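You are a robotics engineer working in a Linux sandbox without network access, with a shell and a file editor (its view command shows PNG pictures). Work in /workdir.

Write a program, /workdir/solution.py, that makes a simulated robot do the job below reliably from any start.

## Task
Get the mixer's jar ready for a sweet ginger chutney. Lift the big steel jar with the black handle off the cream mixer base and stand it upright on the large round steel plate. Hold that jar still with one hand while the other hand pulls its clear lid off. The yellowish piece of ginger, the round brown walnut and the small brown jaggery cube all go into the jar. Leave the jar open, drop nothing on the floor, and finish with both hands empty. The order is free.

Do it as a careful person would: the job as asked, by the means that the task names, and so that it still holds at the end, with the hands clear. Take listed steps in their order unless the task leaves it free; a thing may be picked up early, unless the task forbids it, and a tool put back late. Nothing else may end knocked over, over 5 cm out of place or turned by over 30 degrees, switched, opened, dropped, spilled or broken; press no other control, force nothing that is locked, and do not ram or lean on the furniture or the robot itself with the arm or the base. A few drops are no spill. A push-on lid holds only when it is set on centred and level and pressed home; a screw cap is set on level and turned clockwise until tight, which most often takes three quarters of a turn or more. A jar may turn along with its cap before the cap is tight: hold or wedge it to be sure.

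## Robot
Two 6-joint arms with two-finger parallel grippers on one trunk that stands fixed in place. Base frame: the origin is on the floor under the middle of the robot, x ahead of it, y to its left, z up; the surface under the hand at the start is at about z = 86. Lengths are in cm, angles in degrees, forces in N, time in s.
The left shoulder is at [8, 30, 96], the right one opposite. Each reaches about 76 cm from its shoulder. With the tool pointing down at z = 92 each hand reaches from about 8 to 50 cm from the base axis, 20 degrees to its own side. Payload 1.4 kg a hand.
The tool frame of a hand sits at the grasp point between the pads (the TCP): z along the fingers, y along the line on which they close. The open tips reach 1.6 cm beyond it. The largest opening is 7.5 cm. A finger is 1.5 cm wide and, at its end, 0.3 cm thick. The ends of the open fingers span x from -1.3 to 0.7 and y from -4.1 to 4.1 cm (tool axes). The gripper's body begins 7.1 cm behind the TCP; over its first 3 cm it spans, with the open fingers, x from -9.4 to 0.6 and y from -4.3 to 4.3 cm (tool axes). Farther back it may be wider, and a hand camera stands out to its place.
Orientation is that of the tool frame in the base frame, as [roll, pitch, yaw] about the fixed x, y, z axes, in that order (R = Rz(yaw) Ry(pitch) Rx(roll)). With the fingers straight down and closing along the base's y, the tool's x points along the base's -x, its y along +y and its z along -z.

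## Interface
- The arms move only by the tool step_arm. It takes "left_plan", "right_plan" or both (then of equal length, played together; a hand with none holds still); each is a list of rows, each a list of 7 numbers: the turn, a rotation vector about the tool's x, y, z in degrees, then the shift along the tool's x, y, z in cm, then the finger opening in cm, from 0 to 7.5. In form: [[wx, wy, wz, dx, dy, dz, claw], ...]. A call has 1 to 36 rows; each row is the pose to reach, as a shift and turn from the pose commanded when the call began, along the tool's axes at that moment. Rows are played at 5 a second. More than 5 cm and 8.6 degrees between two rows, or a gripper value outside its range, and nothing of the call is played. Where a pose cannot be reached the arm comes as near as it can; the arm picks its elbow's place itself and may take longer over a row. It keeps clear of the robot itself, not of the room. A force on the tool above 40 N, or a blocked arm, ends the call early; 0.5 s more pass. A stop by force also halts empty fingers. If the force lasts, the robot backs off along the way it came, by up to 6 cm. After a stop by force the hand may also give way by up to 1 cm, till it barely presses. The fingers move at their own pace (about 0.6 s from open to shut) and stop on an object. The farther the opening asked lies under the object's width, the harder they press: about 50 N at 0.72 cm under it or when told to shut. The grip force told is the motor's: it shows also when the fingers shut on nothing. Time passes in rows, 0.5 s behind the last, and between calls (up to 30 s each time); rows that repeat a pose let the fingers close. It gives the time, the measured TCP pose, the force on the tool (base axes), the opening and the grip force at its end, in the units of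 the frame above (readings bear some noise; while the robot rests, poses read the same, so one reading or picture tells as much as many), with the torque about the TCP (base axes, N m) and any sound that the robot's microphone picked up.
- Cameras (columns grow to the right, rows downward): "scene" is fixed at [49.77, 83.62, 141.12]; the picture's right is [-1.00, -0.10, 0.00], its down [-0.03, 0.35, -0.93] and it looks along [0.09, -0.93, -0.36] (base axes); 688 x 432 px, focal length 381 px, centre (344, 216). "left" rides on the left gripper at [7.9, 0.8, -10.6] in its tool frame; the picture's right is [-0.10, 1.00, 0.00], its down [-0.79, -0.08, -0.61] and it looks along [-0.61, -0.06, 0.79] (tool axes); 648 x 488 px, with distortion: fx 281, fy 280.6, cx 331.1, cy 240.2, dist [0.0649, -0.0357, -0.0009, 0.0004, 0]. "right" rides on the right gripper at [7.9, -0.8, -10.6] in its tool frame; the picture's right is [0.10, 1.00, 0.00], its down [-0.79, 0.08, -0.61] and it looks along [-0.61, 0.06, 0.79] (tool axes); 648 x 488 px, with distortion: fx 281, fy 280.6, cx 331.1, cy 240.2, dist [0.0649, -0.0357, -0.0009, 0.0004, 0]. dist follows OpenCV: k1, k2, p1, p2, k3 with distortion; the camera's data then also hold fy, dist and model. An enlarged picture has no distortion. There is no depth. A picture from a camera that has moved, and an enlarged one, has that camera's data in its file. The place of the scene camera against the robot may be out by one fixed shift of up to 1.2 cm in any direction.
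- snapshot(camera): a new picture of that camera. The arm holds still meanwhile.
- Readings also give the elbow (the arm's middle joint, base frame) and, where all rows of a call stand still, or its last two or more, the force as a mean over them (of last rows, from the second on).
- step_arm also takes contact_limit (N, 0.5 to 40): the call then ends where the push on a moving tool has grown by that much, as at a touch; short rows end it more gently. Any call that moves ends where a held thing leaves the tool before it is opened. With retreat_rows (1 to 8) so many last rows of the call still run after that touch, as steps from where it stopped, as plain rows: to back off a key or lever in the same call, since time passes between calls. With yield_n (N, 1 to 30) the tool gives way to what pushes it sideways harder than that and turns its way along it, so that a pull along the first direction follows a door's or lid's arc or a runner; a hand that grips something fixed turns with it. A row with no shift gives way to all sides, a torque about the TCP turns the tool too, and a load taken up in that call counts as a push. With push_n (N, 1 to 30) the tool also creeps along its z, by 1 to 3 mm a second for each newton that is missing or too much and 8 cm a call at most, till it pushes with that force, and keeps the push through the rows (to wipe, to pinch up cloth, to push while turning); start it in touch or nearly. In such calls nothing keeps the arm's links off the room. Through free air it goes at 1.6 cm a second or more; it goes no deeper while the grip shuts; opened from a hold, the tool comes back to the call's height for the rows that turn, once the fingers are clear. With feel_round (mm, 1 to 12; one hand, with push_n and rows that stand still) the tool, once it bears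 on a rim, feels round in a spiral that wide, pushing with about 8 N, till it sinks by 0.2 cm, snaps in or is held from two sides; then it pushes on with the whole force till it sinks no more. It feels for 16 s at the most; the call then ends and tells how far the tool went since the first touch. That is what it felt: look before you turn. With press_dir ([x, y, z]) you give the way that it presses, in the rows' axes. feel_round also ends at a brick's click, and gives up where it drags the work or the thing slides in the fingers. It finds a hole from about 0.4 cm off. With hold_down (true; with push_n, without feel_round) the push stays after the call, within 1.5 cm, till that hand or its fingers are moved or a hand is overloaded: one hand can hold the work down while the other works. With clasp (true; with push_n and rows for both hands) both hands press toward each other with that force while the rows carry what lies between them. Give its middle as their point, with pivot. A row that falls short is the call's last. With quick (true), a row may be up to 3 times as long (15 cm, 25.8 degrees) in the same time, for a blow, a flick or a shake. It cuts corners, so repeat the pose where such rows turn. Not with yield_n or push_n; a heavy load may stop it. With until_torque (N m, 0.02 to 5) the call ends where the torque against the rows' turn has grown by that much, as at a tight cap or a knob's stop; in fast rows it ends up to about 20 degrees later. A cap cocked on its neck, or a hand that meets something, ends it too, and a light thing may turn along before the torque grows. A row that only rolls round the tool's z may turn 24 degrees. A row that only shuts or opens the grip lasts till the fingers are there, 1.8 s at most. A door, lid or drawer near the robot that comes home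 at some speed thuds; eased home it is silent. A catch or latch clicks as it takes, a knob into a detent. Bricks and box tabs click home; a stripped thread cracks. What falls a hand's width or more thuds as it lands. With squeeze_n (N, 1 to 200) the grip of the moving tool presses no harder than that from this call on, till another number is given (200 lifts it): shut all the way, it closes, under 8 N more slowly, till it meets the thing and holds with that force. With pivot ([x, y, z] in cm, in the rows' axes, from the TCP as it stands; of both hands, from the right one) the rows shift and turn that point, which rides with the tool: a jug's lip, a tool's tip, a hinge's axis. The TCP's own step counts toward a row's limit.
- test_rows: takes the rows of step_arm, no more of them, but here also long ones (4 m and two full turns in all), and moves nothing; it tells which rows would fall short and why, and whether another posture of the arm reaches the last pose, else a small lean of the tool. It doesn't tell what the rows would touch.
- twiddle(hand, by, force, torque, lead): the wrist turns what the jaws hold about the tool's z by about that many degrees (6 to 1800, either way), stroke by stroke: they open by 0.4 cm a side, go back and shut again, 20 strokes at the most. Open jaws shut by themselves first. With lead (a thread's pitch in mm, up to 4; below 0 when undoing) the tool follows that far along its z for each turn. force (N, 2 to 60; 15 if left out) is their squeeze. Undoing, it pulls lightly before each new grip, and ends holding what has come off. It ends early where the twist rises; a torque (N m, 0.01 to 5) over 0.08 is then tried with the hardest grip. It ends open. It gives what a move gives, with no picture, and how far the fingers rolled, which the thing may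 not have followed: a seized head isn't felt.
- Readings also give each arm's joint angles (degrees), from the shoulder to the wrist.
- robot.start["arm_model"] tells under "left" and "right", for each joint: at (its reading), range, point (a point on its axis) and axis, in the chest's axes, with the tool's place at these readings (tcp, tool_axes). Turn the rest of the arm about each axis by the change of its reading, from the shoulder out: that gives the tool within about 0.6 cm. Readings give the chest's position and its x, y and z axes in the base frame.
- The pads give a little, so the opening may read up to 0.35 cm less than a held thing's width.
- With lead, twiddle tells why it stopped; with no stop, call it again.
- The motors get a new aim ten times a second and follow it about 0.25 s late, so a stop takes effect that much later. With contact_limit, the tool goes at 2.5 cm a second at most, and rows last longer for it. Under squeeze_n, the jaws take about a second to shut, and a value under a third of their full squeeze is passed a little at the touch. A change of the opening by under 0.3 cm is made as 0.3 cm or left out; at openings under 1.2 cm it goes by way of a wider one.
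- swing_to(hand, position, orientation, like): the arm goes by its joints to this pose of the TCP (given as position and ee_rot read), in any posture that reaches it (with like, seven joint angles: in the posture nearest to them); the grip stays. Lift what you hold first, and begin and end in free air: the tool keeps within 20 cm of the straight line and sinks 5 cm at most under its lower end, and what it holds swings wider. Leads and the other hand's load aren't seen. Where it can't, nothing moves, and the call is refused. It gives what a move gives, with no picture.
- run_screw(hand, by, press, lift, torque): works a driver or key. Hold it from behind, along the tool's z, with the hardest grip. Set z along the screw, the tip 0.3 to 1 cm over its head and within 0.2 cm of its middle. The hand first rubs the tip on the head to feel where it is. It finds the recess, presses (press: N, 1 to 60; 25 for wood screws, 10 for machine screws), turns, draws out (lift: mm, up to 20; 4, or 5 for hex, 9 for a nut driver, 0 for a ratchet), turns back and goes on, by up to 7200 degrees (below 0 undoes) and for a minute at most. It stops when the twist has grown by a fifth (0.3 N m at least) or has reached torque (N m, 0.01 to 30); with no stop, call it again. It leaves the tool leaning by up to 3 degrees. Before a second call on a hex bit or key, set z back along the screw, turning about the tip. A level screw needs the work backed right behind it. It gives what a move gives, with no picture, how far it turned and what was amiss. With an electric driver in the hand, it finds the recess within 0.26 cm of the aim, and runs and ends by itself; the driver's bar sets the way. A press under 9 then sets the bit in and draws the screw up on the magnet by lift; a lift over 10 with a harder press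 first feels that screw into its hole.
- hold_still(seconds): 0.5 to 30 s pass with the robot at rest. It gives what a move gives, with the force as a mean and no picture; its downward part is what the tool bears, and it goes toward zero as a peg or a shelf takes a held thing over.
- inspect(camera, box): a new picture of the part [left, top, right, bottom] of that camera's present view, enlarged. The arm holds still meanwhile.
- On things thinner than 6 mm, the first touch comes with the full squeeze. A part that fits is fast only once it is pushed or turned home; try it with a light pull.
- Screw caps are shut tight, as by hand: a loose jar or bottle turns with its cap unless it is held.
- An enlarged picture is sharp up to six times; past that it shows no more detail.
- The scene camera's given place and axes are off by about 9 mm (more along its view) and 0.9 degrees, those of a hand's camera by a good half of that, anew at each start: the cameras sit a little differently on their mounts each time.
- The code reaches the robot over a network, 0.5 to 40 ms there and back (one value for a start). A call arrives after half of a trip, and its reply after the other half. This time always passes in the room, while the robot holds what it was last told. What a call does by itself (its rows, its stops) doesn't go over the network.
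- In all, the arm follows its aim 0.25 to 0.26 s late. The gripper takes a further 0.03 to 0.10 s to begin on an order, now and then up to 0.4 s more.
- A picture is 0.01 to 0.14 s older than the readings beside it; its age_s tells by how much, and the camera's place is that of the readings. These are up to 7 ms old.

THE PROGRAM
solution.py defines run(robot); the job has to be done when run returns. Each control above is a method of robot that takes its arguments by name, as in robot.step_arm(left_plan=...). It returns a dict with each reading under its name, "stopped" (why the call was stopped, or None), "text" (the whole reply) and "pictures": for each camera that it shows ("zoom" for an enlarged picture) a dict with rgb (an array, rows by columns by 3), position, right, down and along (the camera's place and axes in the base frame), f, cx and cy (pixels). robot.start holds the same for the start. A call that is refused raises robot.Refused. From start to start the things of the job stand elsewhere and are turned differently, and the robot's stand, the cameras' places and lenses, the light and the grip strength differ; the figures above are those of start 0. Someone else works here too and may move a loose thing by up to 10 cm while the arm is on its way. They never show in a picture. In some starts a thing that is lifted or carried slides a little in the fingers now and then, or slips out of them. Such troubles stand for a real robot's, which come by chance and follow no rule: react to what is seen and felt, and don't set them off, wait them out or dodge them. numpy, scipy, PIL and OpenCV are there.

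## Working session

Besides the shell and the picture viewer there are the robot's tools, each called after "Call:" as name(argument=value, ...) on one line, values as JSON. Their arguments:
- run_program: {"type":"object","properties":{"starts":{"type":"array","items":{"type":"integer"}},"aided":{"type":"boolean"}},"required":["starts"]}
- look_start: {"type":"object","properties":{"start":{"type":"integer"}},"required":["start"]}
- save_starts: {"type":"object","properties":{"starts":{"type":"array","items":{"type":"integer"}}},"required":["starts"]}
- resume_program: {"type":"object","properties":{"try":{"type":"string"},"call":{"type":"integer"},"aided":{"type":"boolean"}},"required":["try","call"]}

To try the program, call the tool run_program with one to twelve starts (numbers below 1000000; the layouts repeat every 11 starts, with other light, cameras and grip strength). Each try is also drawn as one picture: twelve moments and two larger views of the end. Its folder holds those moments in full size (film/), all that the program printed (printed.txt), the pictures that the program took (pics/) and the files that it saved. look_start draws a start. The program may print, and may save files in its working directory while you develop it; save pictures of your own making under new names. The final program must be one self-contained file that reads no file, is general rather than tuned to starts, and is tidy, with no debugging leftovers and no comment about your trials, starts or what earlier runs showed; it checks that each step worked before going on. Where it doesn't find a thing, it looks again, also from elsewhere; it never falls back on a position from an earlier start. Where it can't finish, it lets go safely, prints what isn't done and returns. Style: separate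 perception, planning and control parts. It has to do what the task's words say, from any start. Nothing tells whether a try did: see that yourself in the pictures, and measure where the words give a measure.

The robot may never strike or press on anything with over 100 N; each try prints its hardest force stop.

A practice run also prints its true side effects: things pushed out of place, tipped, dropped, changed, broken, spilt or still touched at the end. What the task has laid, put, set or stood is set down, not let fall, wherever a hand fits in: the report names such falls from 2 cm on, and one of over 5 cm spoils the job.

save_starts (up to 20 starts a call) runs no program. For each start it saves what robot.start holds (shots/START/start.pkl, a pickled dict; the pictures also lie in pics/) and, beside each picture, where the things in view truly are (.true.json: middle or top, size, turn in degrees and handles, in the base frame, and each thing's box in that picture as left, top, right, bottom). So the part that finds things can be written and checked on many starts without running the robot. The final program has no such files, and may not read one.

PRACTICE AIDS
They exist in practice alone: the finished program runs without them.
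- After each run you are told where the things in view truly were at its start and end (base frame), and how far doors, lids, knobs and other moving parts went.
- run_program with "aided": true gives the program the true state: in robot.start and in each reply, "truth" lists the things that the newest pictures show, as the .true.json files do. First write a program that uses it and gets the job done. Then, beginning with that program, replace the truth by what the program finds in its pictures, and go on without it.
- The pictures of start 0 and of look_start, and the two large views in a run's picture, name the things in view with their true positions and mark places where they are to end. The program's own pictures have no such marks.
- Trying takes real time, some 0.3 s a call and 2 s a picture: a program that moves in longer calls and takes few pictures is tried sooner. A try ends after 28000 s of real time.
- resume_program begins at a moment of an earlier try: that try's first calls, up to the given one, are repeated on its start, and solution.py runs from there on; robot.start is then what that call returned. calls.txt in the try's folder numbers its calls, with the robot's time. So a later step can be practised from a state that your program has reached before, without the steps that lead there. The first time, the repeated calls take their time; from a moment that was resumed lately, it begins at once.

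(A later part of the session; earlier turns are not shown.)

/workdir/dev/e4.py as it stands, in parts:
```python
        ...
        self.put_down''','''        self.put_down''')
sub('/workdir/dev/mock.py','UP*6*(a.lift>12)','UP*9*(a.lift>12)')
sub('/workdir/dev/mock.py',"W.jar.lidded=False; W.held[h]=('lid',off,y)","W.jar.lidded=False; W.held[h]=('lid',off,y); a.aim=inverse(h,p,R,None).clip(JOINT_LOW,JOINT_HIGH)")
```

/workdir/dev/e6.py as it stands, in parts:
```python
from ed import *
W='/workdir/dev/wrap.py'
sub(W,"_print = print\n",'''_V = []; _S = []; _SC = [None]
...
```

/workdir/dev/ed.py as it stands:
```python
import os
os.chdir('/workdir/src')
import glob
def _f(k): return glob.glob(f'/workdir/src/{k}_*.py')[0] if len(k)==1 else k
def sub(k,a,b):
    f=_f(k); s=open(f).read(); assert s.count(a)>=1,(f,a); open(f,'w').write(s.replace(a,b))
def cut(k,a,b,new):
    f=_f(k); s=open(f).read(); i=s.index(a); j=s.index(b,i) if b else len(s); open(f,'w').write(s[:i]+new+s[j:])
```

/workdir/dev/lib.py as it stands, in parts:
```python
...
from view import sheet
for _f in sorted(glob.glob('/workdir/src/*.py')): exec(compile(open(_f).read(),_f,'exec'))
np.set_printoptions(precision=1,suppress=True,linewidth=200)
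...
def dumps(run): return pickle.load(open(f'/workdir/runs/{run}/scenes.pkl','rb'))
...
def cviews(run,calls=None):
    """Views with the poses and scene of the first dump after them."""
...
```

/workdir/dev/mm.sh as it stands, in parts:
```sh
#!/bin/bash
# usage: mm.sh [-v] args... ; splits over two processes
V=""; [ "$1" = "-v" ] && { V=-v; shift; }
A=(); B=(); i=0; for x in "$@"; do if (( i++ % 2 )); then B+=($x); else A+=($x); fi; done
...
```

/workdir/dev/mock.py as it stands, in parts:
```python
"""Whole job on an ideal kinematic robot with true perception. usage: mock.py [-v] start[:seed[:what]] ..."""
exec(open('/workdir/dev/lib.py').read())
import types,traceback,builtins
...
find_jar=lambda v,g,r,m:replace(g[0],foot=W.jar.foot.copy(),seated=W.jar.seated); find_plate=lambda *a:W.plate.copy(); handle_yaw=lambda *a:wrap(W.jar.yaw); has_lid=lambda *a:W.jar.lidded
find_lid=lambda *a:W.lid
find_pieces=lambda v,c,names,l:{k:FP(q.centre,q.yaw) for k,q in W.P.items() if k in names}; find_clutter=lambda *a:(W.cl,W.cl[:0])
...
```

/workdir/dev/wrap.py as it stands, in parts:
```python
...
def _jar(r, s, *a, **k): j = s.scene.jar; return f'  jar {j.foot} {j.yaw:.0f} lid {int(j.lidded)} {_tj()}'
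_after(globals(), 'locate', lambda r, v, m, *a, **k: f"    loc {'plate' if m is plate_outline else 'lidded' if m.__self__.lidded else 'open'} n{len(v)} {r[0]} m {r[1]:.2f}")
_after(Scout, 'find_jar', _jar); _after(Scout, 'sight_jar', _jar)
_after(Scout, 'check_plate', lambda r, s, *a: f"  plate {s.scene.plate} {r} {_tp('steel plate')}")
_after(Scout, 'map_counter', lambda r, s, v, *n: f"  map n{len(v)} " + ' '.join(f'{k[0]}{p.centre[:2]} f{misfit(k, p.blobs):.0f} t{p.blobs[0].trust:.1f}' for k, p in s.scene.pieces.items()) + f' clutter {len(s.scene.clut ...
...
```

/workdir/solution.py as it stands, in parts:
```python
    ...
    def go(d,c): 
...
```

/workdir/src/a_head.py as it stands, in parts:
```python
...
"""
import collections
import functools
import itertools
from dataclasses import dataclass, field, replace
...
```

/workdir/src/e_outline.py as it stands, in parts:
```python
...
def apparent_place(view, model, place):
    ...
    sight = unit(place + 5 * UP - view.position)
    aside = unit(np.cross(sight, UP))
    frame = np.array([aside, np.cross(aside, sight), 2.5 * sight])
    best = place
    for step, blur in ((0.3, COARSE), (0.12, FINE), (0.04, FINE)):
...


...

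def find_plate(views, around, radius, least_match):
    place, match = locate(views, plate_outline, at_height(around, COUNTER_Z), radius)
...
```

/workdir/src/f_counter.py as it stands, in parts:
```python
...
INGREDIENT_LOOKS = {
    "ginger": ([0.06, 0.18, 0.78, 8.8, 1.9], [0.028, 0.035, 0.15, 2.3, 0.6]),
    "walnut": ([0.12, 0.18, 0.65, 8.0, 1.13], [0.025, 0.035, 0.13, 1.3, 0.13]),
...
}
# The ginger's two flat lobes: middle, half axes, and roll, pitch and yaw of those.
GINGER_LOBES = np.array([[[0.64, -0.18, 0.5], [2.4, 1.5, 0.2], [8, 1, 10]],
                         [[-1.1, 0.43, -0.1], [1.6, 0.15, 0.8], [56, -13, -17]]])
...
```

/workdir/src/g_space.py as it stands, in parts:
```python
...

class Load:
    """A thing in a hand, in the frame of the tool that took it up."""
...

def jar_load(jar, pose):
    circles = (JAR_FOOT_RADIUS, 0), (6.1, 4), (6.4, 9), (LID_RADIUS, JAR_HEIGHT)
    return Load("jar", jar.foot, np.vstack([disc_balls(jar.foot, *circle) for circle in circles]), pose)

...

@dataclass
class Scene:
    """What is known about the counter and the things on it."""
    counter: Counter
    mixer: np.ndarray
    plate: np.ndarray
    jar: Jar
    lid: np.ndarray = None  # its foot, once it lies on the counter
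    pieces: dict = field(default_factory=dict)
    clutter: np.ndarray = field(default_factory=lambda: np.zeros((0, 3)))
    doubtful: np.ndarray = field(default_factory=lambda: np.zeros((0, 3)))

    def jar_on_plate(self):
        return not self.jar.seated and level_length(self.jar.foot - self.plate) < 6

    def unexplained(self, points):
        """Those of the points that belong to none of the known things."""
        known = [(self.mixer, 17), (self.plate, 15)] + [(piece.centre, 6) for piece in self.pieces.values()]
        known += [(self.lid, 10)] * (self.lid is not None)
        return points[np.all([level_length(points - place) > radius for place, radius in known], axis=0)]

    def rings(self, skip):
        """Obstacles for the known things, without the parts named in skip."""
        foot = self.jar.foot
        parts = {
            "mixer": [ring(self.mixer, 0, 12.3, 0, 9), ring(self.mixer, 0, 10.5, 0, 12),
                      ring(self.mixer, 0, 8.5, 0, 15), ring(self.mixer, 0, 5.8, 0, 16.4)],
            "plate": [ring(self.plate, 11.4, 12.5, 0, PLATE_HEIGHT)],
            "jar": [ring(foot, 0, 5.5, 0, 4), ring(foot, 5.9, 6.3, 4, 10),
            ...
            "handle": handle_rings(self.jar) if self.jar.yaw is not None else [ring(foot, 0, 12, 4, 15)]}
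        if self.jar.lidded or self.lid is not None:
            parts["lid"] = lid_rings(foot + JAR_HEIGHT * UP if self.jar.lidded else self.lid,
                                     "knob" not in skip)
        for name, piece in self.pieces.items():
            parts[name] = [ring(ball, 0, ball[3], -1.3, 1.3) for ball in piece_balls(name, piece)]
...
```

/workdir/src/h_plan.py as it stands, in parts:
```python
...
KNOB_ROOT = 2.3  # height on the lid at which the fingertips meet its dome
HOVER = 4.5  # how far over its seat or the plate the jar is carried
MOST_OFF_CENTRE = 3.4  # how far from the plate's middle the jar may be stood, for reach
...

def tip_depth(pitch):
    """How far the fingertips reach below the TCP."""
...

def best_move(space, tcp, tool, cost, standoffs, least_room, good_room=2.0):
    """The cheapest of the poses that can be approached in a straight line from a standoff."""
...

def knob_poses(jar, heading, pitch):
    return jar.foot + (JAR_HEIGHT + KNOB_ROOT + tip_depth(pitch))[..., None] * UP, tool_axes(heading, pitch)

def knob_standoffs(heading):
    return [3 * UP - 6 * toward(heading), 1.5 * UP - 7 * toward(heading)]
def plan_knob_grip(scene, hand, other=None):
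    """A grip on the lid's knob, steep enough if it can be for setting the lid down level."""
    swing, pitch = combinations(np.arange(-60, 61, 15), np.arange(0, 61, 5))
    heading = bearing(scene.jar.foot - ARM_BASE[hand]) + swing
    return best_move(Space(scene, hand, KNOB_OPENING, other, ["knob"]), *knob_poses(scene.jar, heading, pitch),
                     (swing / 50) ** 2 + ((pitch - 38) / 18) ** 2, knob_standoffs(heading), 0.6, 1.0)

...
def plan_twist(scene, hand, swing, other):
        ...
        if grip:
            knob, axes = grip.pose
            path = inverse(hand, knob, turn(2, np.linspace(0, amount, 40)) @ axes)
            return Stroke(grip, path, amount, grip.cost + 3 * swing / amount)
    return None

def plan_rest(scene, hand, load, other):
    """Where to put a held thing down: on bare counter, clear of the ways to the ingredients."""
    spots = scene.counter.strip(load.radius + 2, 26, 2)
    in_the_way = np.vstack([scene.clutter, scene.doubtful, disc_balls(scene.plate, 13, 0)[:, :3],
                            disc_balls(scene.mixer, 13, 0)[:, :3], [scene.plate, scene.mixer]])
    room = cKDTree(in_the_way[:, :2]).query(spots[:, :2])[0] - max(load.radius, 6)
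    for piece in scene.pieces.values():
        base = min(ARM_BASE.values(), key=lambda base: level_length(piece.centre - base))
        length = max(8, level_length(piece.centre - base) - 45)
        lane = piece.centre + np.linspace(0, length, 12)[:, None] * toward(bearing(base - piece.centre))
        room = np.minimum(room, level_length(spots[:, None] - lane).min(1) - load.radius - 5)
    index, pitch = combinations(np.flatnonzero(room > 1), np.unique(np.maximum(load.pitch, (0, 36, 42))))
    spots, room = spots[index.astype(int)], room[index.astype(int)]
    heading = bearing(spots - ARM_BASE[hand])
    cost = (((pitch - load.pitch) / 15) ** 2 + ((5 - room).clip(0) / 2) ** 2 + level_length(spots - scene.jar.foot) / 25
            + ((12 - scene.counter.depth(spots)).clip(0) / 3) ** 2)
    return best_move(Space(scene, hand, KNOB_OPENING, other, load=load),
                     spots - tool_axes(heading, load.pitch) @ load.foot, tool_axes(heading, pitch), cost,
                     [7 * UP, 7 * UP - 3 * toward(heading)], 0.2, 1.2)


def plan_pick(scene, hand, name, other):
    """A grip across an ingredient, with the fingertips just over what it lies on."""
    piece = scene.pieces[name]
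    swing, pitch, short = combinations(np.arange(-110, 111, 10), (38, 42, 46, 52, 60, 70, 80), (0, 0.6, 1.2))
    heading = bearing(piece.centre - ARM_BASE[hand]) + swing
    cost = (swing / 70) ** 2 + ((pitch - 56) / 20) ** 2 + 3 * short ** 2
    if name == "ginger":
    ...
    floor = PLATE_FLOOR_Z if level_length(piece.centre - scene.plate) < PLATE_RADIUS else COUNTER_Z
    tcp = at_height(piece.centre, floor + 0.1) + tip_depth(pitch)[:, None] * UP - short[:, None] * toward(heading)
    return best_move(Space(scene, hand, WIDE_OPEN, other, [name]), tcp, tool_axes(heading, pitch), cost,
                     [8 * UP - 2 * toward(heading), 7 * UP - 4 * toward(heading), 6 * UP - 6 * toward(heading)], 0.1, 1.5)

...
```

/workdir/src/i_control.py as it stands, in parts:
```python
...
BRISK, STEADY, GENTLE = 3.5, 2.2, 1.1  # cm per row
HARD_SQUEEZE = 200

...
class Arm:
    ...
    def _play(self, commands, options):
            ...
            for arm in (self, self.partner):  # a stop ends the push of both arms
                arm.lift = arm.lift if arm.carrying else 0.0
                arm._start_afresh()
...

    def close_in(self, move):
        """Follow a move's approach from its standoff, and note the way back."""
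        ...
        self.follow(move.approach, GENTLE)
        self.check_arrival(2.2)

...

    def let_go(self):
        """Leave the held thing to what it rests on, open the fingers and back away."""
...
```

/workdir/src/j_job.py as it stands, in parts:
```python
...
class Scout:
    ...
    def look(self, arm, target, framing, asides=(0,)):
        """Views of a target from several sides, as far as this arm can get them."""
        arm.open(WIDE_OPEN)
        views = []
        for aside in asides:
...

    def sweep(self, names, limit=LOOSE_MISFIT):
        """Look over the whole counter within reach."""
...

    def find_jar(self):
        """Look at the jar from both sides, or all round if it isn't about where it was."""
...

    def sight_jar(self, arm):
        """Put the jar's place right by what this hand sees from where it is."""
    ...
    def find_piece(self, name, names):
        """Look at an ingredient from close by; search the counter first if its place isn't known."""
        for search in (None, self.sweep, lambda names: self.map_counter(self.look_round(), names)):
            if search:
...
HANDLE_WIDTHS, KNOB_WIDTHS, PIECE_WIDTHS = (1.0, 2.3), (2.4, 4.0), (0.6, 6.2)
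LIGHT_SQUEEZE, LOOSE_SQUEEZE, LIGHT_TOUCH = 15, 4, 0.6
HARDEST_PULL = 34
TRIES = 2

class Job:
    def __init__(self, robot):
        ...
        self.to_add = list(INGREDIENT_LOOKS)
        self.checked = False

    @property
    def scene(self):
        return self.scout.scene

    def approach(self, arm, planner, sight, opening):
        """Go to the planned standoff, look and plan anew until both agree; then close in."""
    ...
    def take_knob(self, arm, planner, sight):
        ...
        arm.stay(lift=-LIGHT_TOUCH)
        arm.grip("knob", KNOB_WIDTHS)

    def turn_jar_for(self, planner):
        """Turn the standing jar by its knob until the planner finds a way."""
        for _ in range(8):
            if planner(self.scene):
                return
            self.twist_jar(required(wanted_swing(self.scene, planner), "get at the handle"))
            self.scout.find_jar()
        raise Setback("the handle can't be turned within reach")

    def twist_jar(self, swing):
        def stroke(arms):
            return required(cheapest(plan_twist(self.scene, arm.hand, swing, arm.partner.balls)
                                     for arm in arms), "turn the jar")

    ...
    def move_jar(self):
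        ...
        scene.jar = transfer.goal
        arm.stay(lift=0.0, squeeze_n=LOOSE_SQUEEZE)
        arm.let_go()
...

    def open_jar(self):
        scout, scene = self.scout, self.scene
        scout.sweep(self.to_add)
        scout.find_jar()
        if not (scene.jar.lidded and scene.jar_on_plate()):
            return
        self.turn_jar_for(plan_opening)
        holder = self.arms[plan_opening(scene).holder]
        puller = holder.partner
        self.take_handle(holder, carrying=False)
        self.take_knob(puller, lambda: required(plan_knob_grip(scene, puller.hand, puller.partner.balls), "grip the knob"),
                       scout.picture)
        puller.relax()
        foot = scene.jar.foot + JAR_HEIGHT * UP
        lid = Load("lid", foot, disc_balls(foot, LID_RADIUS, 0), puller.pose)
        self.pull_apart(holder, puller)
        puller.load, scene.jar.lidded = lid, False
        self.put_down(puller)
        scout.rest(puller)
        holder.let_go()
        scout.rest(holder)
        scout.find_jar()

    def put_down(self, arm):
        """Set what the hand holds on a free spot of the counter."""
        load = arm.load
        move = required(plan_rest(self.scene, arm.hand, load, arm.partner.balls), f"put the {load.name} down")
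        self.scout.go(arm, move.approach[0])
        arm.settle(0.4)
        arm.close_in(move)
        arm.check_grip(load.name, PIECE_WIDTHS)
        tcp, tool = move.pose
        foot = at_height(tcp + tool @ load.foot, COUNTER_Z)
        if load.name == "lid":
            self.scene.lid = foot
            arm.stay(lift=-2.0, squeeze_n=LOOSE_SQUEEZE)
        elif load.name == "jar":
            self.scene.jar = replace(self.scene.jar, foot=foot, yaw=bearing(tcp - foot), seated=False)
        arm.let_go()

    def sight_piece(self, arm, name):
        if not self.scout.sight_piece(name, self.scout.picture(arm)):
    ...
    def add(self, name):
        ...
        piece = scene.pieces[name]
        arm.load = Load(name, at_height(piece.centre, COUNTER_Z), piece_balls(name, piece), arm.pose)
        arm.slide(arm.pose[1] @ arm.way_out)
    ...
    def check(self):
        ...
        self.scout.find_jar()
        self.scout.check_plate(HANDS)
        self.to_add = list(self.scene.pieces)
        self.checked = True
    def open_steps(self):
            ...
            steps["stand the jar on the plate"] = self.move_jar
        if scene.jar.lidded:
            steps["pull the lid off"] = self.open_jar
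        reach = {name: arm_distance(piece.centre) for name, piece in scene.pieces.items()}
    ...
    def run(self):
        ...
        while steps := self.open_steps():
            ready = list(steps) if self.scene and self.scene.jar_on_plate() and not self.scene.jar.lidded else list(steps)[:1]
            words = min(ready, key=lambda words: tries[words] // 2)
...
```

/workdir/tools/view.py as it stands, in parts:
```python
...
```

View /workdir/v/a.png

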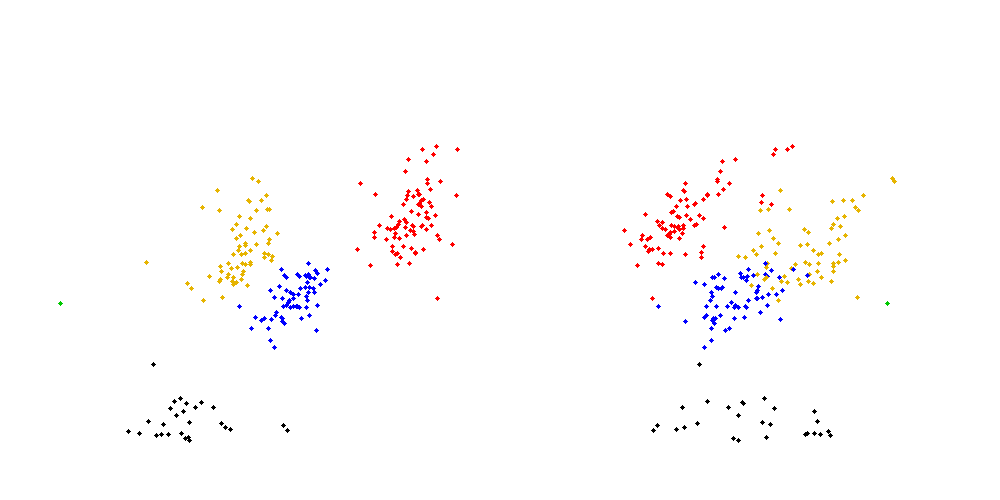

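```bash
cd /workdir/dev && cat > e7.py <<'E'
from ed import *
cut('f','    "ginger": ([0.06','}\n# The ginger','''    "ginger": ([0.085, 0.245, 0.95, 8.3, 2.0], [0.028, 0.042, 0.17, 1.9, 0.6]),
    "walnut": ([0.14, 0.195, 0.72, 8.1, 1.12], [0.025, 0.032, 0.14, 1.2, 0.13]),
    "jaggery cube": ([0.255, 0.28, 0.55, 6.1, 1.23], [0.035, 0.045, 0.16, 1.3, 0.17]),
''')
sub('f','''        aside = unit(np.cross(sight, UP))
        frame = np.array([aside, np.cross(sight, aside)])
''','''        if looks[1] < 0.12:  # a gleam on steel or stone
            continue
        aside = unit(np.cross(sight, UP))
        frame = np.array([aside, np.cross(sight, aside)])
''')
sub('e','''def find_plate(views''','''def find_lid(views, around, radius):
    """The lid's foot within radius of a point, by its pink tint; None if it isn't there."""
    places = around + lattice((radius, radius, 0), 0.5)
    circle = toward(np.arange(0, 360, 15.0))
    dome = np.vstack([3 * circle + 2.2 * UP, 5 * circle + 1.6 * UP, 6.2 * circle + UP])
    contrasts = []
    for view in views:
        pink = cv2.GaussianBlur(np.log(view.rgb + 3.0) @ [1, -2, 1], (0, 0), 1.5)
        pink = np.ma.masked_where(~view.clear, pink)
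        inner, outer = (pink[view.index(view.project(places[:, None] + points))]
                        for points in (dome, (LID_RADIUS + 1.5) * circle))
        over = inner - np.ma.median(outer, axis=1)[:, None]
        contrasts.append(over.clip(-0.1, 0.1).filled(0).mean(1))
    contrast = np.mean(contrasts, axis=0)
    place, match = refine_place(views, lid_outline, places[contrast.argmax()], 1.0)
    return place if contrast.max() > 0.055 and match > 0.25 else None


def find_plate(views''')
# loads
cut('g','class Load:','def jar_load','''@dataclass
class Load:
    """A thing in a hand, in the frame of the tool."""
    name: str
    foot: np.ndarray
    balls: np.ndarray
    radius: float
    pitch: float  # the tool's pitch at which the thing is level
    origin: np.ndarray  # where its foot was taken up

    def pivoted(self, pitch):
        change = tool_axes(0, self.pitch).T @ tool_axes(0, pitch)
        balls = np.column_stack([self.balls[:, :3] @ change, self.balls[:, 3]])
        return replace(self, foot=self.foot @ change, balls=balls, pitch=pitch)


def taken_up(name, foot, balls, pose):
    tcp, tool = pose
    radius = (level_length(balls[:, :3] - foot) + balls[:, 3]).max()
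    balls = np.column_stack([(balls[:, :3] - tcp) @ tool, balls[:, 3]])
    return Load(name, (foot - tcp) @ tool, balls, radius, pitch_of(tool), foot)


def lid_load(foot, pose):
    return taken_up("lid", foot, disc_balls(foot, LID_RADIUS, 0), pose)


''')
sub('g','return Load("jar",','return taken_up("jar",')
sub('j','arm.load = Load(name,','arm.load = taken_up(name,')
sub('g','# its foot, once it lies on the counter','# its foot, when it lies loose')
sub('g','''    def jar_on_plate(self):''','''    @property
    def lid_foot(self):
        return self.jar.foot + JAR_HEIGHT * UP if self.jar.lidded else self.lid

    def jar_on_plate(self):''')
cut('g','        if self.jar.lidded or self.lid is not None:','        for name, piece in self.pieces.items():','''        if self.lid_foot is not None:
            parts["lid"] = lid_rings(self.lid_foot, "knob" not in skip)
''')
cut('h','def knob_poses','def knob_standoffs','''def knob_poses(scene, heading, pitch):
    """Poses with the fingers' lowest corners on the lid's dome, a little past the knob's middle."""
    tool = tool_axes(heading, pitch)
    return scene.lid_foot + KNOB_ROOT * UP + 0.4 * toward(heading) - tool @ FINGER_CORNER, tool


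''')
sub('h','knob_poses(scene.jar,','knob_poses(scene,')
sub('h','''    """A grip on the lid's knob, steep enough if it can be for setting the lid down level."""
''','')
sub('h','((pitch - 38) / 18) ** 2','((pitch - 30) / 15) ** 2')
cut('h','def tip_depth','def best_move','')
sub('h','HOVER = 4.5','FINGER_CORNER = np.array([0.6, 0.0, 1.6])  # the lowest point of a pitched finger\nHOVER = 4.5')
sub('h','(38, 42, 46, 52, 60, 70, 80), (0, 0.6, 1.2))','(38, 42, 46, 52, 60, 70, 80), (0, 0.5))')
sub('h','+ 3 * short ** 2','+ 5 * short')
cut('h','    tcp = at_height(piece.centre, floor + 0.1)','                     [8 * UP - 2','''    tool = tool_axes(heading, pitch)
    # The middle line of the pads runs through the piece's centre.
    past = (piece.centre[2] - floor - 0.2) / np.tan(np.radians(pitch)) - 0.75 / np.sin(np.radians(pitch))
    tcp = at_height(piece.centre, floor + 0.1) + (past - short)[:, None] * toward(heading) - tool @ FINGER_CORNER
    return best_move(Space(scene, hand, WIDE_OPEN, other, [name]), tcp, tool, cost,
''')
sub('h','''            knob, axes = grip.pose
            path = inverse(hand, knob, turn(2, np.linspace(0, amount, 40)) @ axes)
''','''            (start, axes), turns = grip.pose, turn(2, np.linspace(0, amount, 40))
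            path = inverse(hand, scene.lid_foot + turns @ (start - scene.lid_foot), turns @ axes)
''')
cut('h','def plan_rest','def plan_pick','''def plan_rest(scene, hand, load, other):
    """Where to put a held thing down: on bare counter, clear of the ways to the ingredients."""
    spots = scene.counter.strip(load.radius + 2, 26, 2)
    in_the_way = np.vstack([scene.clutter, scene.plate, scene.mixer,
                            *(disc_balls(place, 13, 0)[:, :3] for place in (scene.plate, scene.mixer))])
    room = cKDTree(in_the_way[:, :2]).query(spots[:, :2])[0] - max(load.radius, 6)
    for piece in scene.pieces.values():
        base = min(ARM_BASE.values(), key=lambda base: level_length(piece.centre - base))
        length = max(8, level_length(piece.centre - base) - 45)
        lane = piece.centre + np.linspace(0, length, 12)[:, None] * toward(bearing(base - piece.centre))
        room = np.minimum(room, level_length(spots[:, None] - lane).min(1) - load.radius - 5)
    unseen = (level_length(spots[:, None] - scene.doubtful) < load.radius + 2).sum(1)
    cost = (((5 - room).clip(0) / 2) ** 2 + 3 * np.sqrt(unseen) + level_length(spots - load.origin) / 25
            + ((12 - scene.counter.depth(spots)).clip(0) / 3) ** 2)
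    heading = bearing(spots - ARM_BASE[hand])
    tool = tool_axes(heading, load.pitch)
    return best_move(Space(scene, hand, KNOB_OPENING, other, load=load), spots - tool @ load.foot, tool, cost,
                     [7 * UP, 7 * UP - 3 * toward(heading)], 0.2, 1.2)


''')
# control
sub('i','arm.lift = arm.lift if arm.carrying else 0.0','arm.lift = max(arm.lift, 0.0) if arm.carrying else 0.0')
sub('i','def close_in(self, move):','def close_in(self, move, tolerance=2.2):')
sub('i','self.check_arrival(2.2)','self.check_arrival(tolerance)')
sub('i','''    def let_go(self):''','''    def loosen(self, press):
        """Ease the grip on a thing that rests on something, so that it settles flat."""
        with contextlib.suppress(Setback):  # it may leave the fingers now
            self.stay(lift=-press, squeeze_n=LOOSE_SQUEEZE)

    def let_go(self):''')
sub('i','HARD_SQUEEZE = 200','HARD_SQUEEZE, LIGHT_SQUEEZE, LOOSE_SQUEEZE = 200, 15, 4')
sub('j','LIGHT_SQUEEZE, LOOSE_SQUEEZE, LIGHT_TOUCH = 15, 4, 0.6','FULL_KNOB_WIDTH = 3.15\nLIGHT_TOUCH = 0.6\nLEAST_COUNTER_PITCH = 37  # any flatter, the camera meets the counter before the fingers do')
sub('a','import collections\n','import collections\nimport contextlib\n')
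sub('j','arm.stay(lift=0.0, squeeze_n=LOOSE_SQUEEZE)','arm.loosen(0.0)')
# scout
cut('j','    def sweep(self','    def find_jar(self)','''    def sweep(self, names, limit=LOOSE_MISFIT, depth=7):
        """Look over the whole counter within reach."""
        spots, views = self.scene.counter.strip(depth, depth, 20), []
        for arm in self.arms.values():
            for spot in spots[level_length(spots - ARM_BASE[arm.hand]) < arm_distance(spots) + 8]:
                views += self.look(arm, spot, COUNTER_FRAMING)
            self.rest(arm)
        self.map_counter(views, names, limit)

    def search(self, names):
        self.wide_views = self.look_round()
        self.map_counter(self.wide_views, names)

''')
sub('j','lambda names: self.map_counter(self.look_round(), names))','functools.partial(self.sweep, depth=15), self.search)')
sub('j','''    def sight_jar(self, arm):''','''    def find_lid(self):
        """Note whether the last views of the jar show the lid on it, seated or loose."""
        scene = self.scene
        lid = find_lid(self.jar_views, scene.jar.foot + (JAR_HEIGHT + 0.4) * UP, JAR_RADIUS)
        scene.jar.lidded = lid is not None and level_length(lid - scene.jar.foot) < 0.8
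        if lid is not None:
            scene.lid = None if scene.jar.lidded else lid
        return lid is not None

    def sight_lid(self, arm):
        lid = find_lid([self.picture(arm)], self.scene.lid, 1.5)
        if lid is not None:
            self.scene.lid = (lid + self.scene.lid) / 2

    def sight_jar(self, arm):''')
sub('j','''        arm.open(WIDE_OPEN)
        views = []''','''        if not arm.carrying:
            arm.open(WIDE_OPEN)
        views = []''')
# job
sub('j','        self.checked = False\n\n    @property','        self.lid_pulled = self.lid_away = self.checked = False\n\n    @property')
sub('j','''        arm.grip("knob", KNOB_WIDTHS)

''','''        arm.grip("knob", KNOB_WIDTHS)

    def better_knob_grip(self, arm):
        """Grip anew a little back, or else a little ahead, if the fingers have only the knob's edge."""
        first_gap, ahead = arm.gap, toward(bearing(arm.pose[1][:, 2]))
        for shift in (-0.5, 0.7):
            if arm.gap > min(FULL_KNOB_WIDTH, first_gap):
                break
            arm.open(KNOB_OPENING)
            arm.slide(shift * ahead + UP)
            arm.slide(-UP)
            arm.grip("knob", KNOB_WIDTHS)
        arm.relax()

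''')
cut('j','    def open_jar(self)','    def sight_piece(self, arm','''    def open_jar(self):
        scout, scene = self.scout, self.scene
        if not self.lid_pulled:
            scout.sweep(self.to_add)
        scout.find_jar()
        if self.lid_pulled and not scout.find_lid():
            scene.lid, self.lid_away = None, True
            scout.search(self.to_add)
        elif not scene.jar.lidded:
            self.lift_loose_lid()
        elif scene.jar_on_plate():
            self.pull_lid()

    def pull_lid(self):
        scout, scene = self.scout, self.scene
        self.turn_jar_for(plan_opening)
        holder = self.arms[plan_opening(scene).holder]
        puller = holder.partner
        self.take_handle(holder, carrying=False)
        self.take_knob(puller, lambda: self.knob_grip([puller]), scout.picture)
        self.better_knob_grip(puller)
        lid, self.lid_pulled = lid_load(scene.lid_foot, puller.pose), True
        self.pull_apart(holder, puller)
        puller.load, scene.jar.lidded = lid, False
        self.put_down(puller)
        scout.rest(puller)
        holder.let_go()
        scout.rest(holder)
        scout.find_jar()

    def lift_loose_lid(self):
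        arm = self.arms[self.knob_grip(self.arms.values()).hand]
        self.take_knob(arm, lambda: self.knob_grip([arm]), self.scout.sight_lid)
        self.better_knob_grip(arm)
        arm.load = lid_load(self.scene.lid, arm.pose)
        arm.stay(lift=LID_WEIGHT)
        arm.slide(HOVER * UP)
        self.put_down(arm)
        self.scout.rest(arm)

    def knob_grip(self, arms):
        return required(cheapest(plan_knob_grip(self.scene, arm.hand, arm.partner.balls) for arm in arms),
                        "grip the knob")

    def put_down(self, arm):
        """Set what the hand holds on a free spot of the counter."""
        load = arm.load
        if load.name == "lid":
            load = load.pivoted(max(load.pitch, LEAST_COUNTER_PITCH))
        move = required(plan_rest(self.scene, arm.hand, load, arm.partner.balls), f"put the {load.name} down")
        self.scout.go(arm, move.approach[0])
        arm.settle(0.4)
        arm.close_in(move, tolerance=6)
        arm.check_grip(load.name, PIECE_WIDTHS)
        tcp, tool = move.pose
        foot = at_height(tcp + tool @ load.foot, COUNTER_Z)
        if load.name == "lid":
            self.scene.lid, self.lid_away = foot, True
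            arm.loosen(2.0)
        elif load.name == "jar":
            self.scene.jar = replace(self.scene.jar, foot=foot, yaw=bearing(tcp - foot), seated=False)
        arm.let_go()

''')
sub('j','''        self.scout.check_plate(HANDS)
        self.to_add''','''        self.lid_away = not self.scout.find_lid()
        self.scout.check_plate(HANDS)
        self.to_add''')
sub('j','''        if scene.jar.lidded:
            steps["pull''','''        if not self.lid_away:
            steps["pull''')
sub('j','self.scene.jar_on_plate() and not self.scene.jar.lidded else','self.scene.jar_on_plate() and self.lid_away else')
sub('j','TRIES = 2','TRIES = 3')
M='/workdir/dev/mock.py'
sub(M,'find_lid=lambda *a:W.lid','find_lid=lambda *a:W.jar.foot+15*UP if W.jar.lidded else None')
sub('/workdir/dev/wrap.py',"_after(Scout, 'check_plate'","_after(globals(), 'find_lid', lambda r, v, *a: f\"  lid n{len(v)} {r} {_tp('big mixer jar lid')}\")\n_after(Scout, 'check_plate'")
sub('/workdir/dev/wrap.py',"else 'lidded' if m.__self__.lidded else 'open'}","else 'lidded' if m.__self__.lidded else 'open'}")
E
python e7.py; cat > t54.py <<'E'
exec(open('/workdir/dev/lib.py').read().replace("exec(compile(open(_f).read()","exec(compile(open(_f).read().replace('return place if contrast.max() > 0.055 and match > 0.25 else None','return place-around, round(float(contrast.max()),3), round(float(match),2)')"))
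for run in sys.argv[1:]:
    V=cviews(run); o=[]
    for i,l,d in dumps(run):
        if l=='jar':
            vs=[v for v in V if i-12<v.call<=i][-4:]; j=d['jar']; r=find_lid(vs,j[0]+15.4*UP,6.5); o.append(f'{i}:{"L" if j[2] else "o"} {r[1]} {r[2]}'+(f' {r[0]}' if j[2] and not j[3] else ''))
    print(run[-2:],' | '.join(o[:1]+o[-3:]))
E
export OMP_NUM_THREADS=1; (python t54.py 023_start{34,35,37,39} & python t54.py 023_start{40,42,43,44}; wait) 2>&1 | tail; ./mm.sh 11 12 13 15 16 17 18 19 20 21
```

```text
34 44:L 0.024 0.21 | 101:L 0.045 0.52 [ 0.1  0.  -0.4] | 151:o 0.004 0.15 | 238:o 0.004 0.31
35 40:L 0.017 0.21 | 40:L 0.017 0.21 | 97:L 0.05 0.53 [ 0.1  0.  -0.3]
37 44:L 0.034 0.37 | 44:L 0.034 0.37 | 99:L 0.03 0.47 [ 0.1  0.  -0.4]
39 44:L 0.034 0.37 | 68:L 0.032 0.37 | 117:L 0.038 0.18 [-1.4 -4.7  0.3] | 141:L 0.031 0.24 [-1.  -3.5  0.7]
40 40:L 0.017 0.24 | 97:L 0.045 0.45 [ 0.  -0.  -0.3] | 146:o 0.009 0.32 | 248:o 0.009 0.32
42 44:L 0.024 0.2 | 102:L 0.04 0.51 [ 0.   0.  -0.3] | 154:o 0.006 0.17 | 243:o 0.01 0.17
43 42:L 0.023 0.19 | 110:L 0.029 0.23 | 165:L 0.045 0.52 [ 0.1  0.  -0.4] | 241:L 0.038 0.45 [ 5.2 -1.5 -0.5]
44 42:L 0.03 0.25 | 99:L 0.05 0.48 [ 0.1 -0.  -0.4] | 149:o 0.01 0.31 | 272:o 0.008 0.32
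Traceback (most recent call last):
  File "/workdir/src/j_job.py", line 404, in pull_lid
    self.put_down(puller)
    ~~~~~~~~~~~~~^^^^^^^^
  File "/workdir/src/j_job.py", line 432, in put_down
    arm.close_in(move, tolerance=6)
    ~~~~~~~~~~~~^^^^^^^^^^^^^^^^^^^
TypeError: ci() got an unexpected keyword argument 'tolerance'
Traceback (most recent call last):
  File "/workdir/src/j_job.py", line 404, in pull_lid
    self.put_down(puller)
    ~~~~~~~~~~~~~^^^^^^^^
  File "/workdir/src/j_job.py", line 432, in put_down
    arm.close_in(move, tolerance=6)
    ~~~~~~~~~~~~^^^^^^^^^^^^^^^^^^^
TypeError: ci() got an unexpected keyword argument 'tolerance'
```

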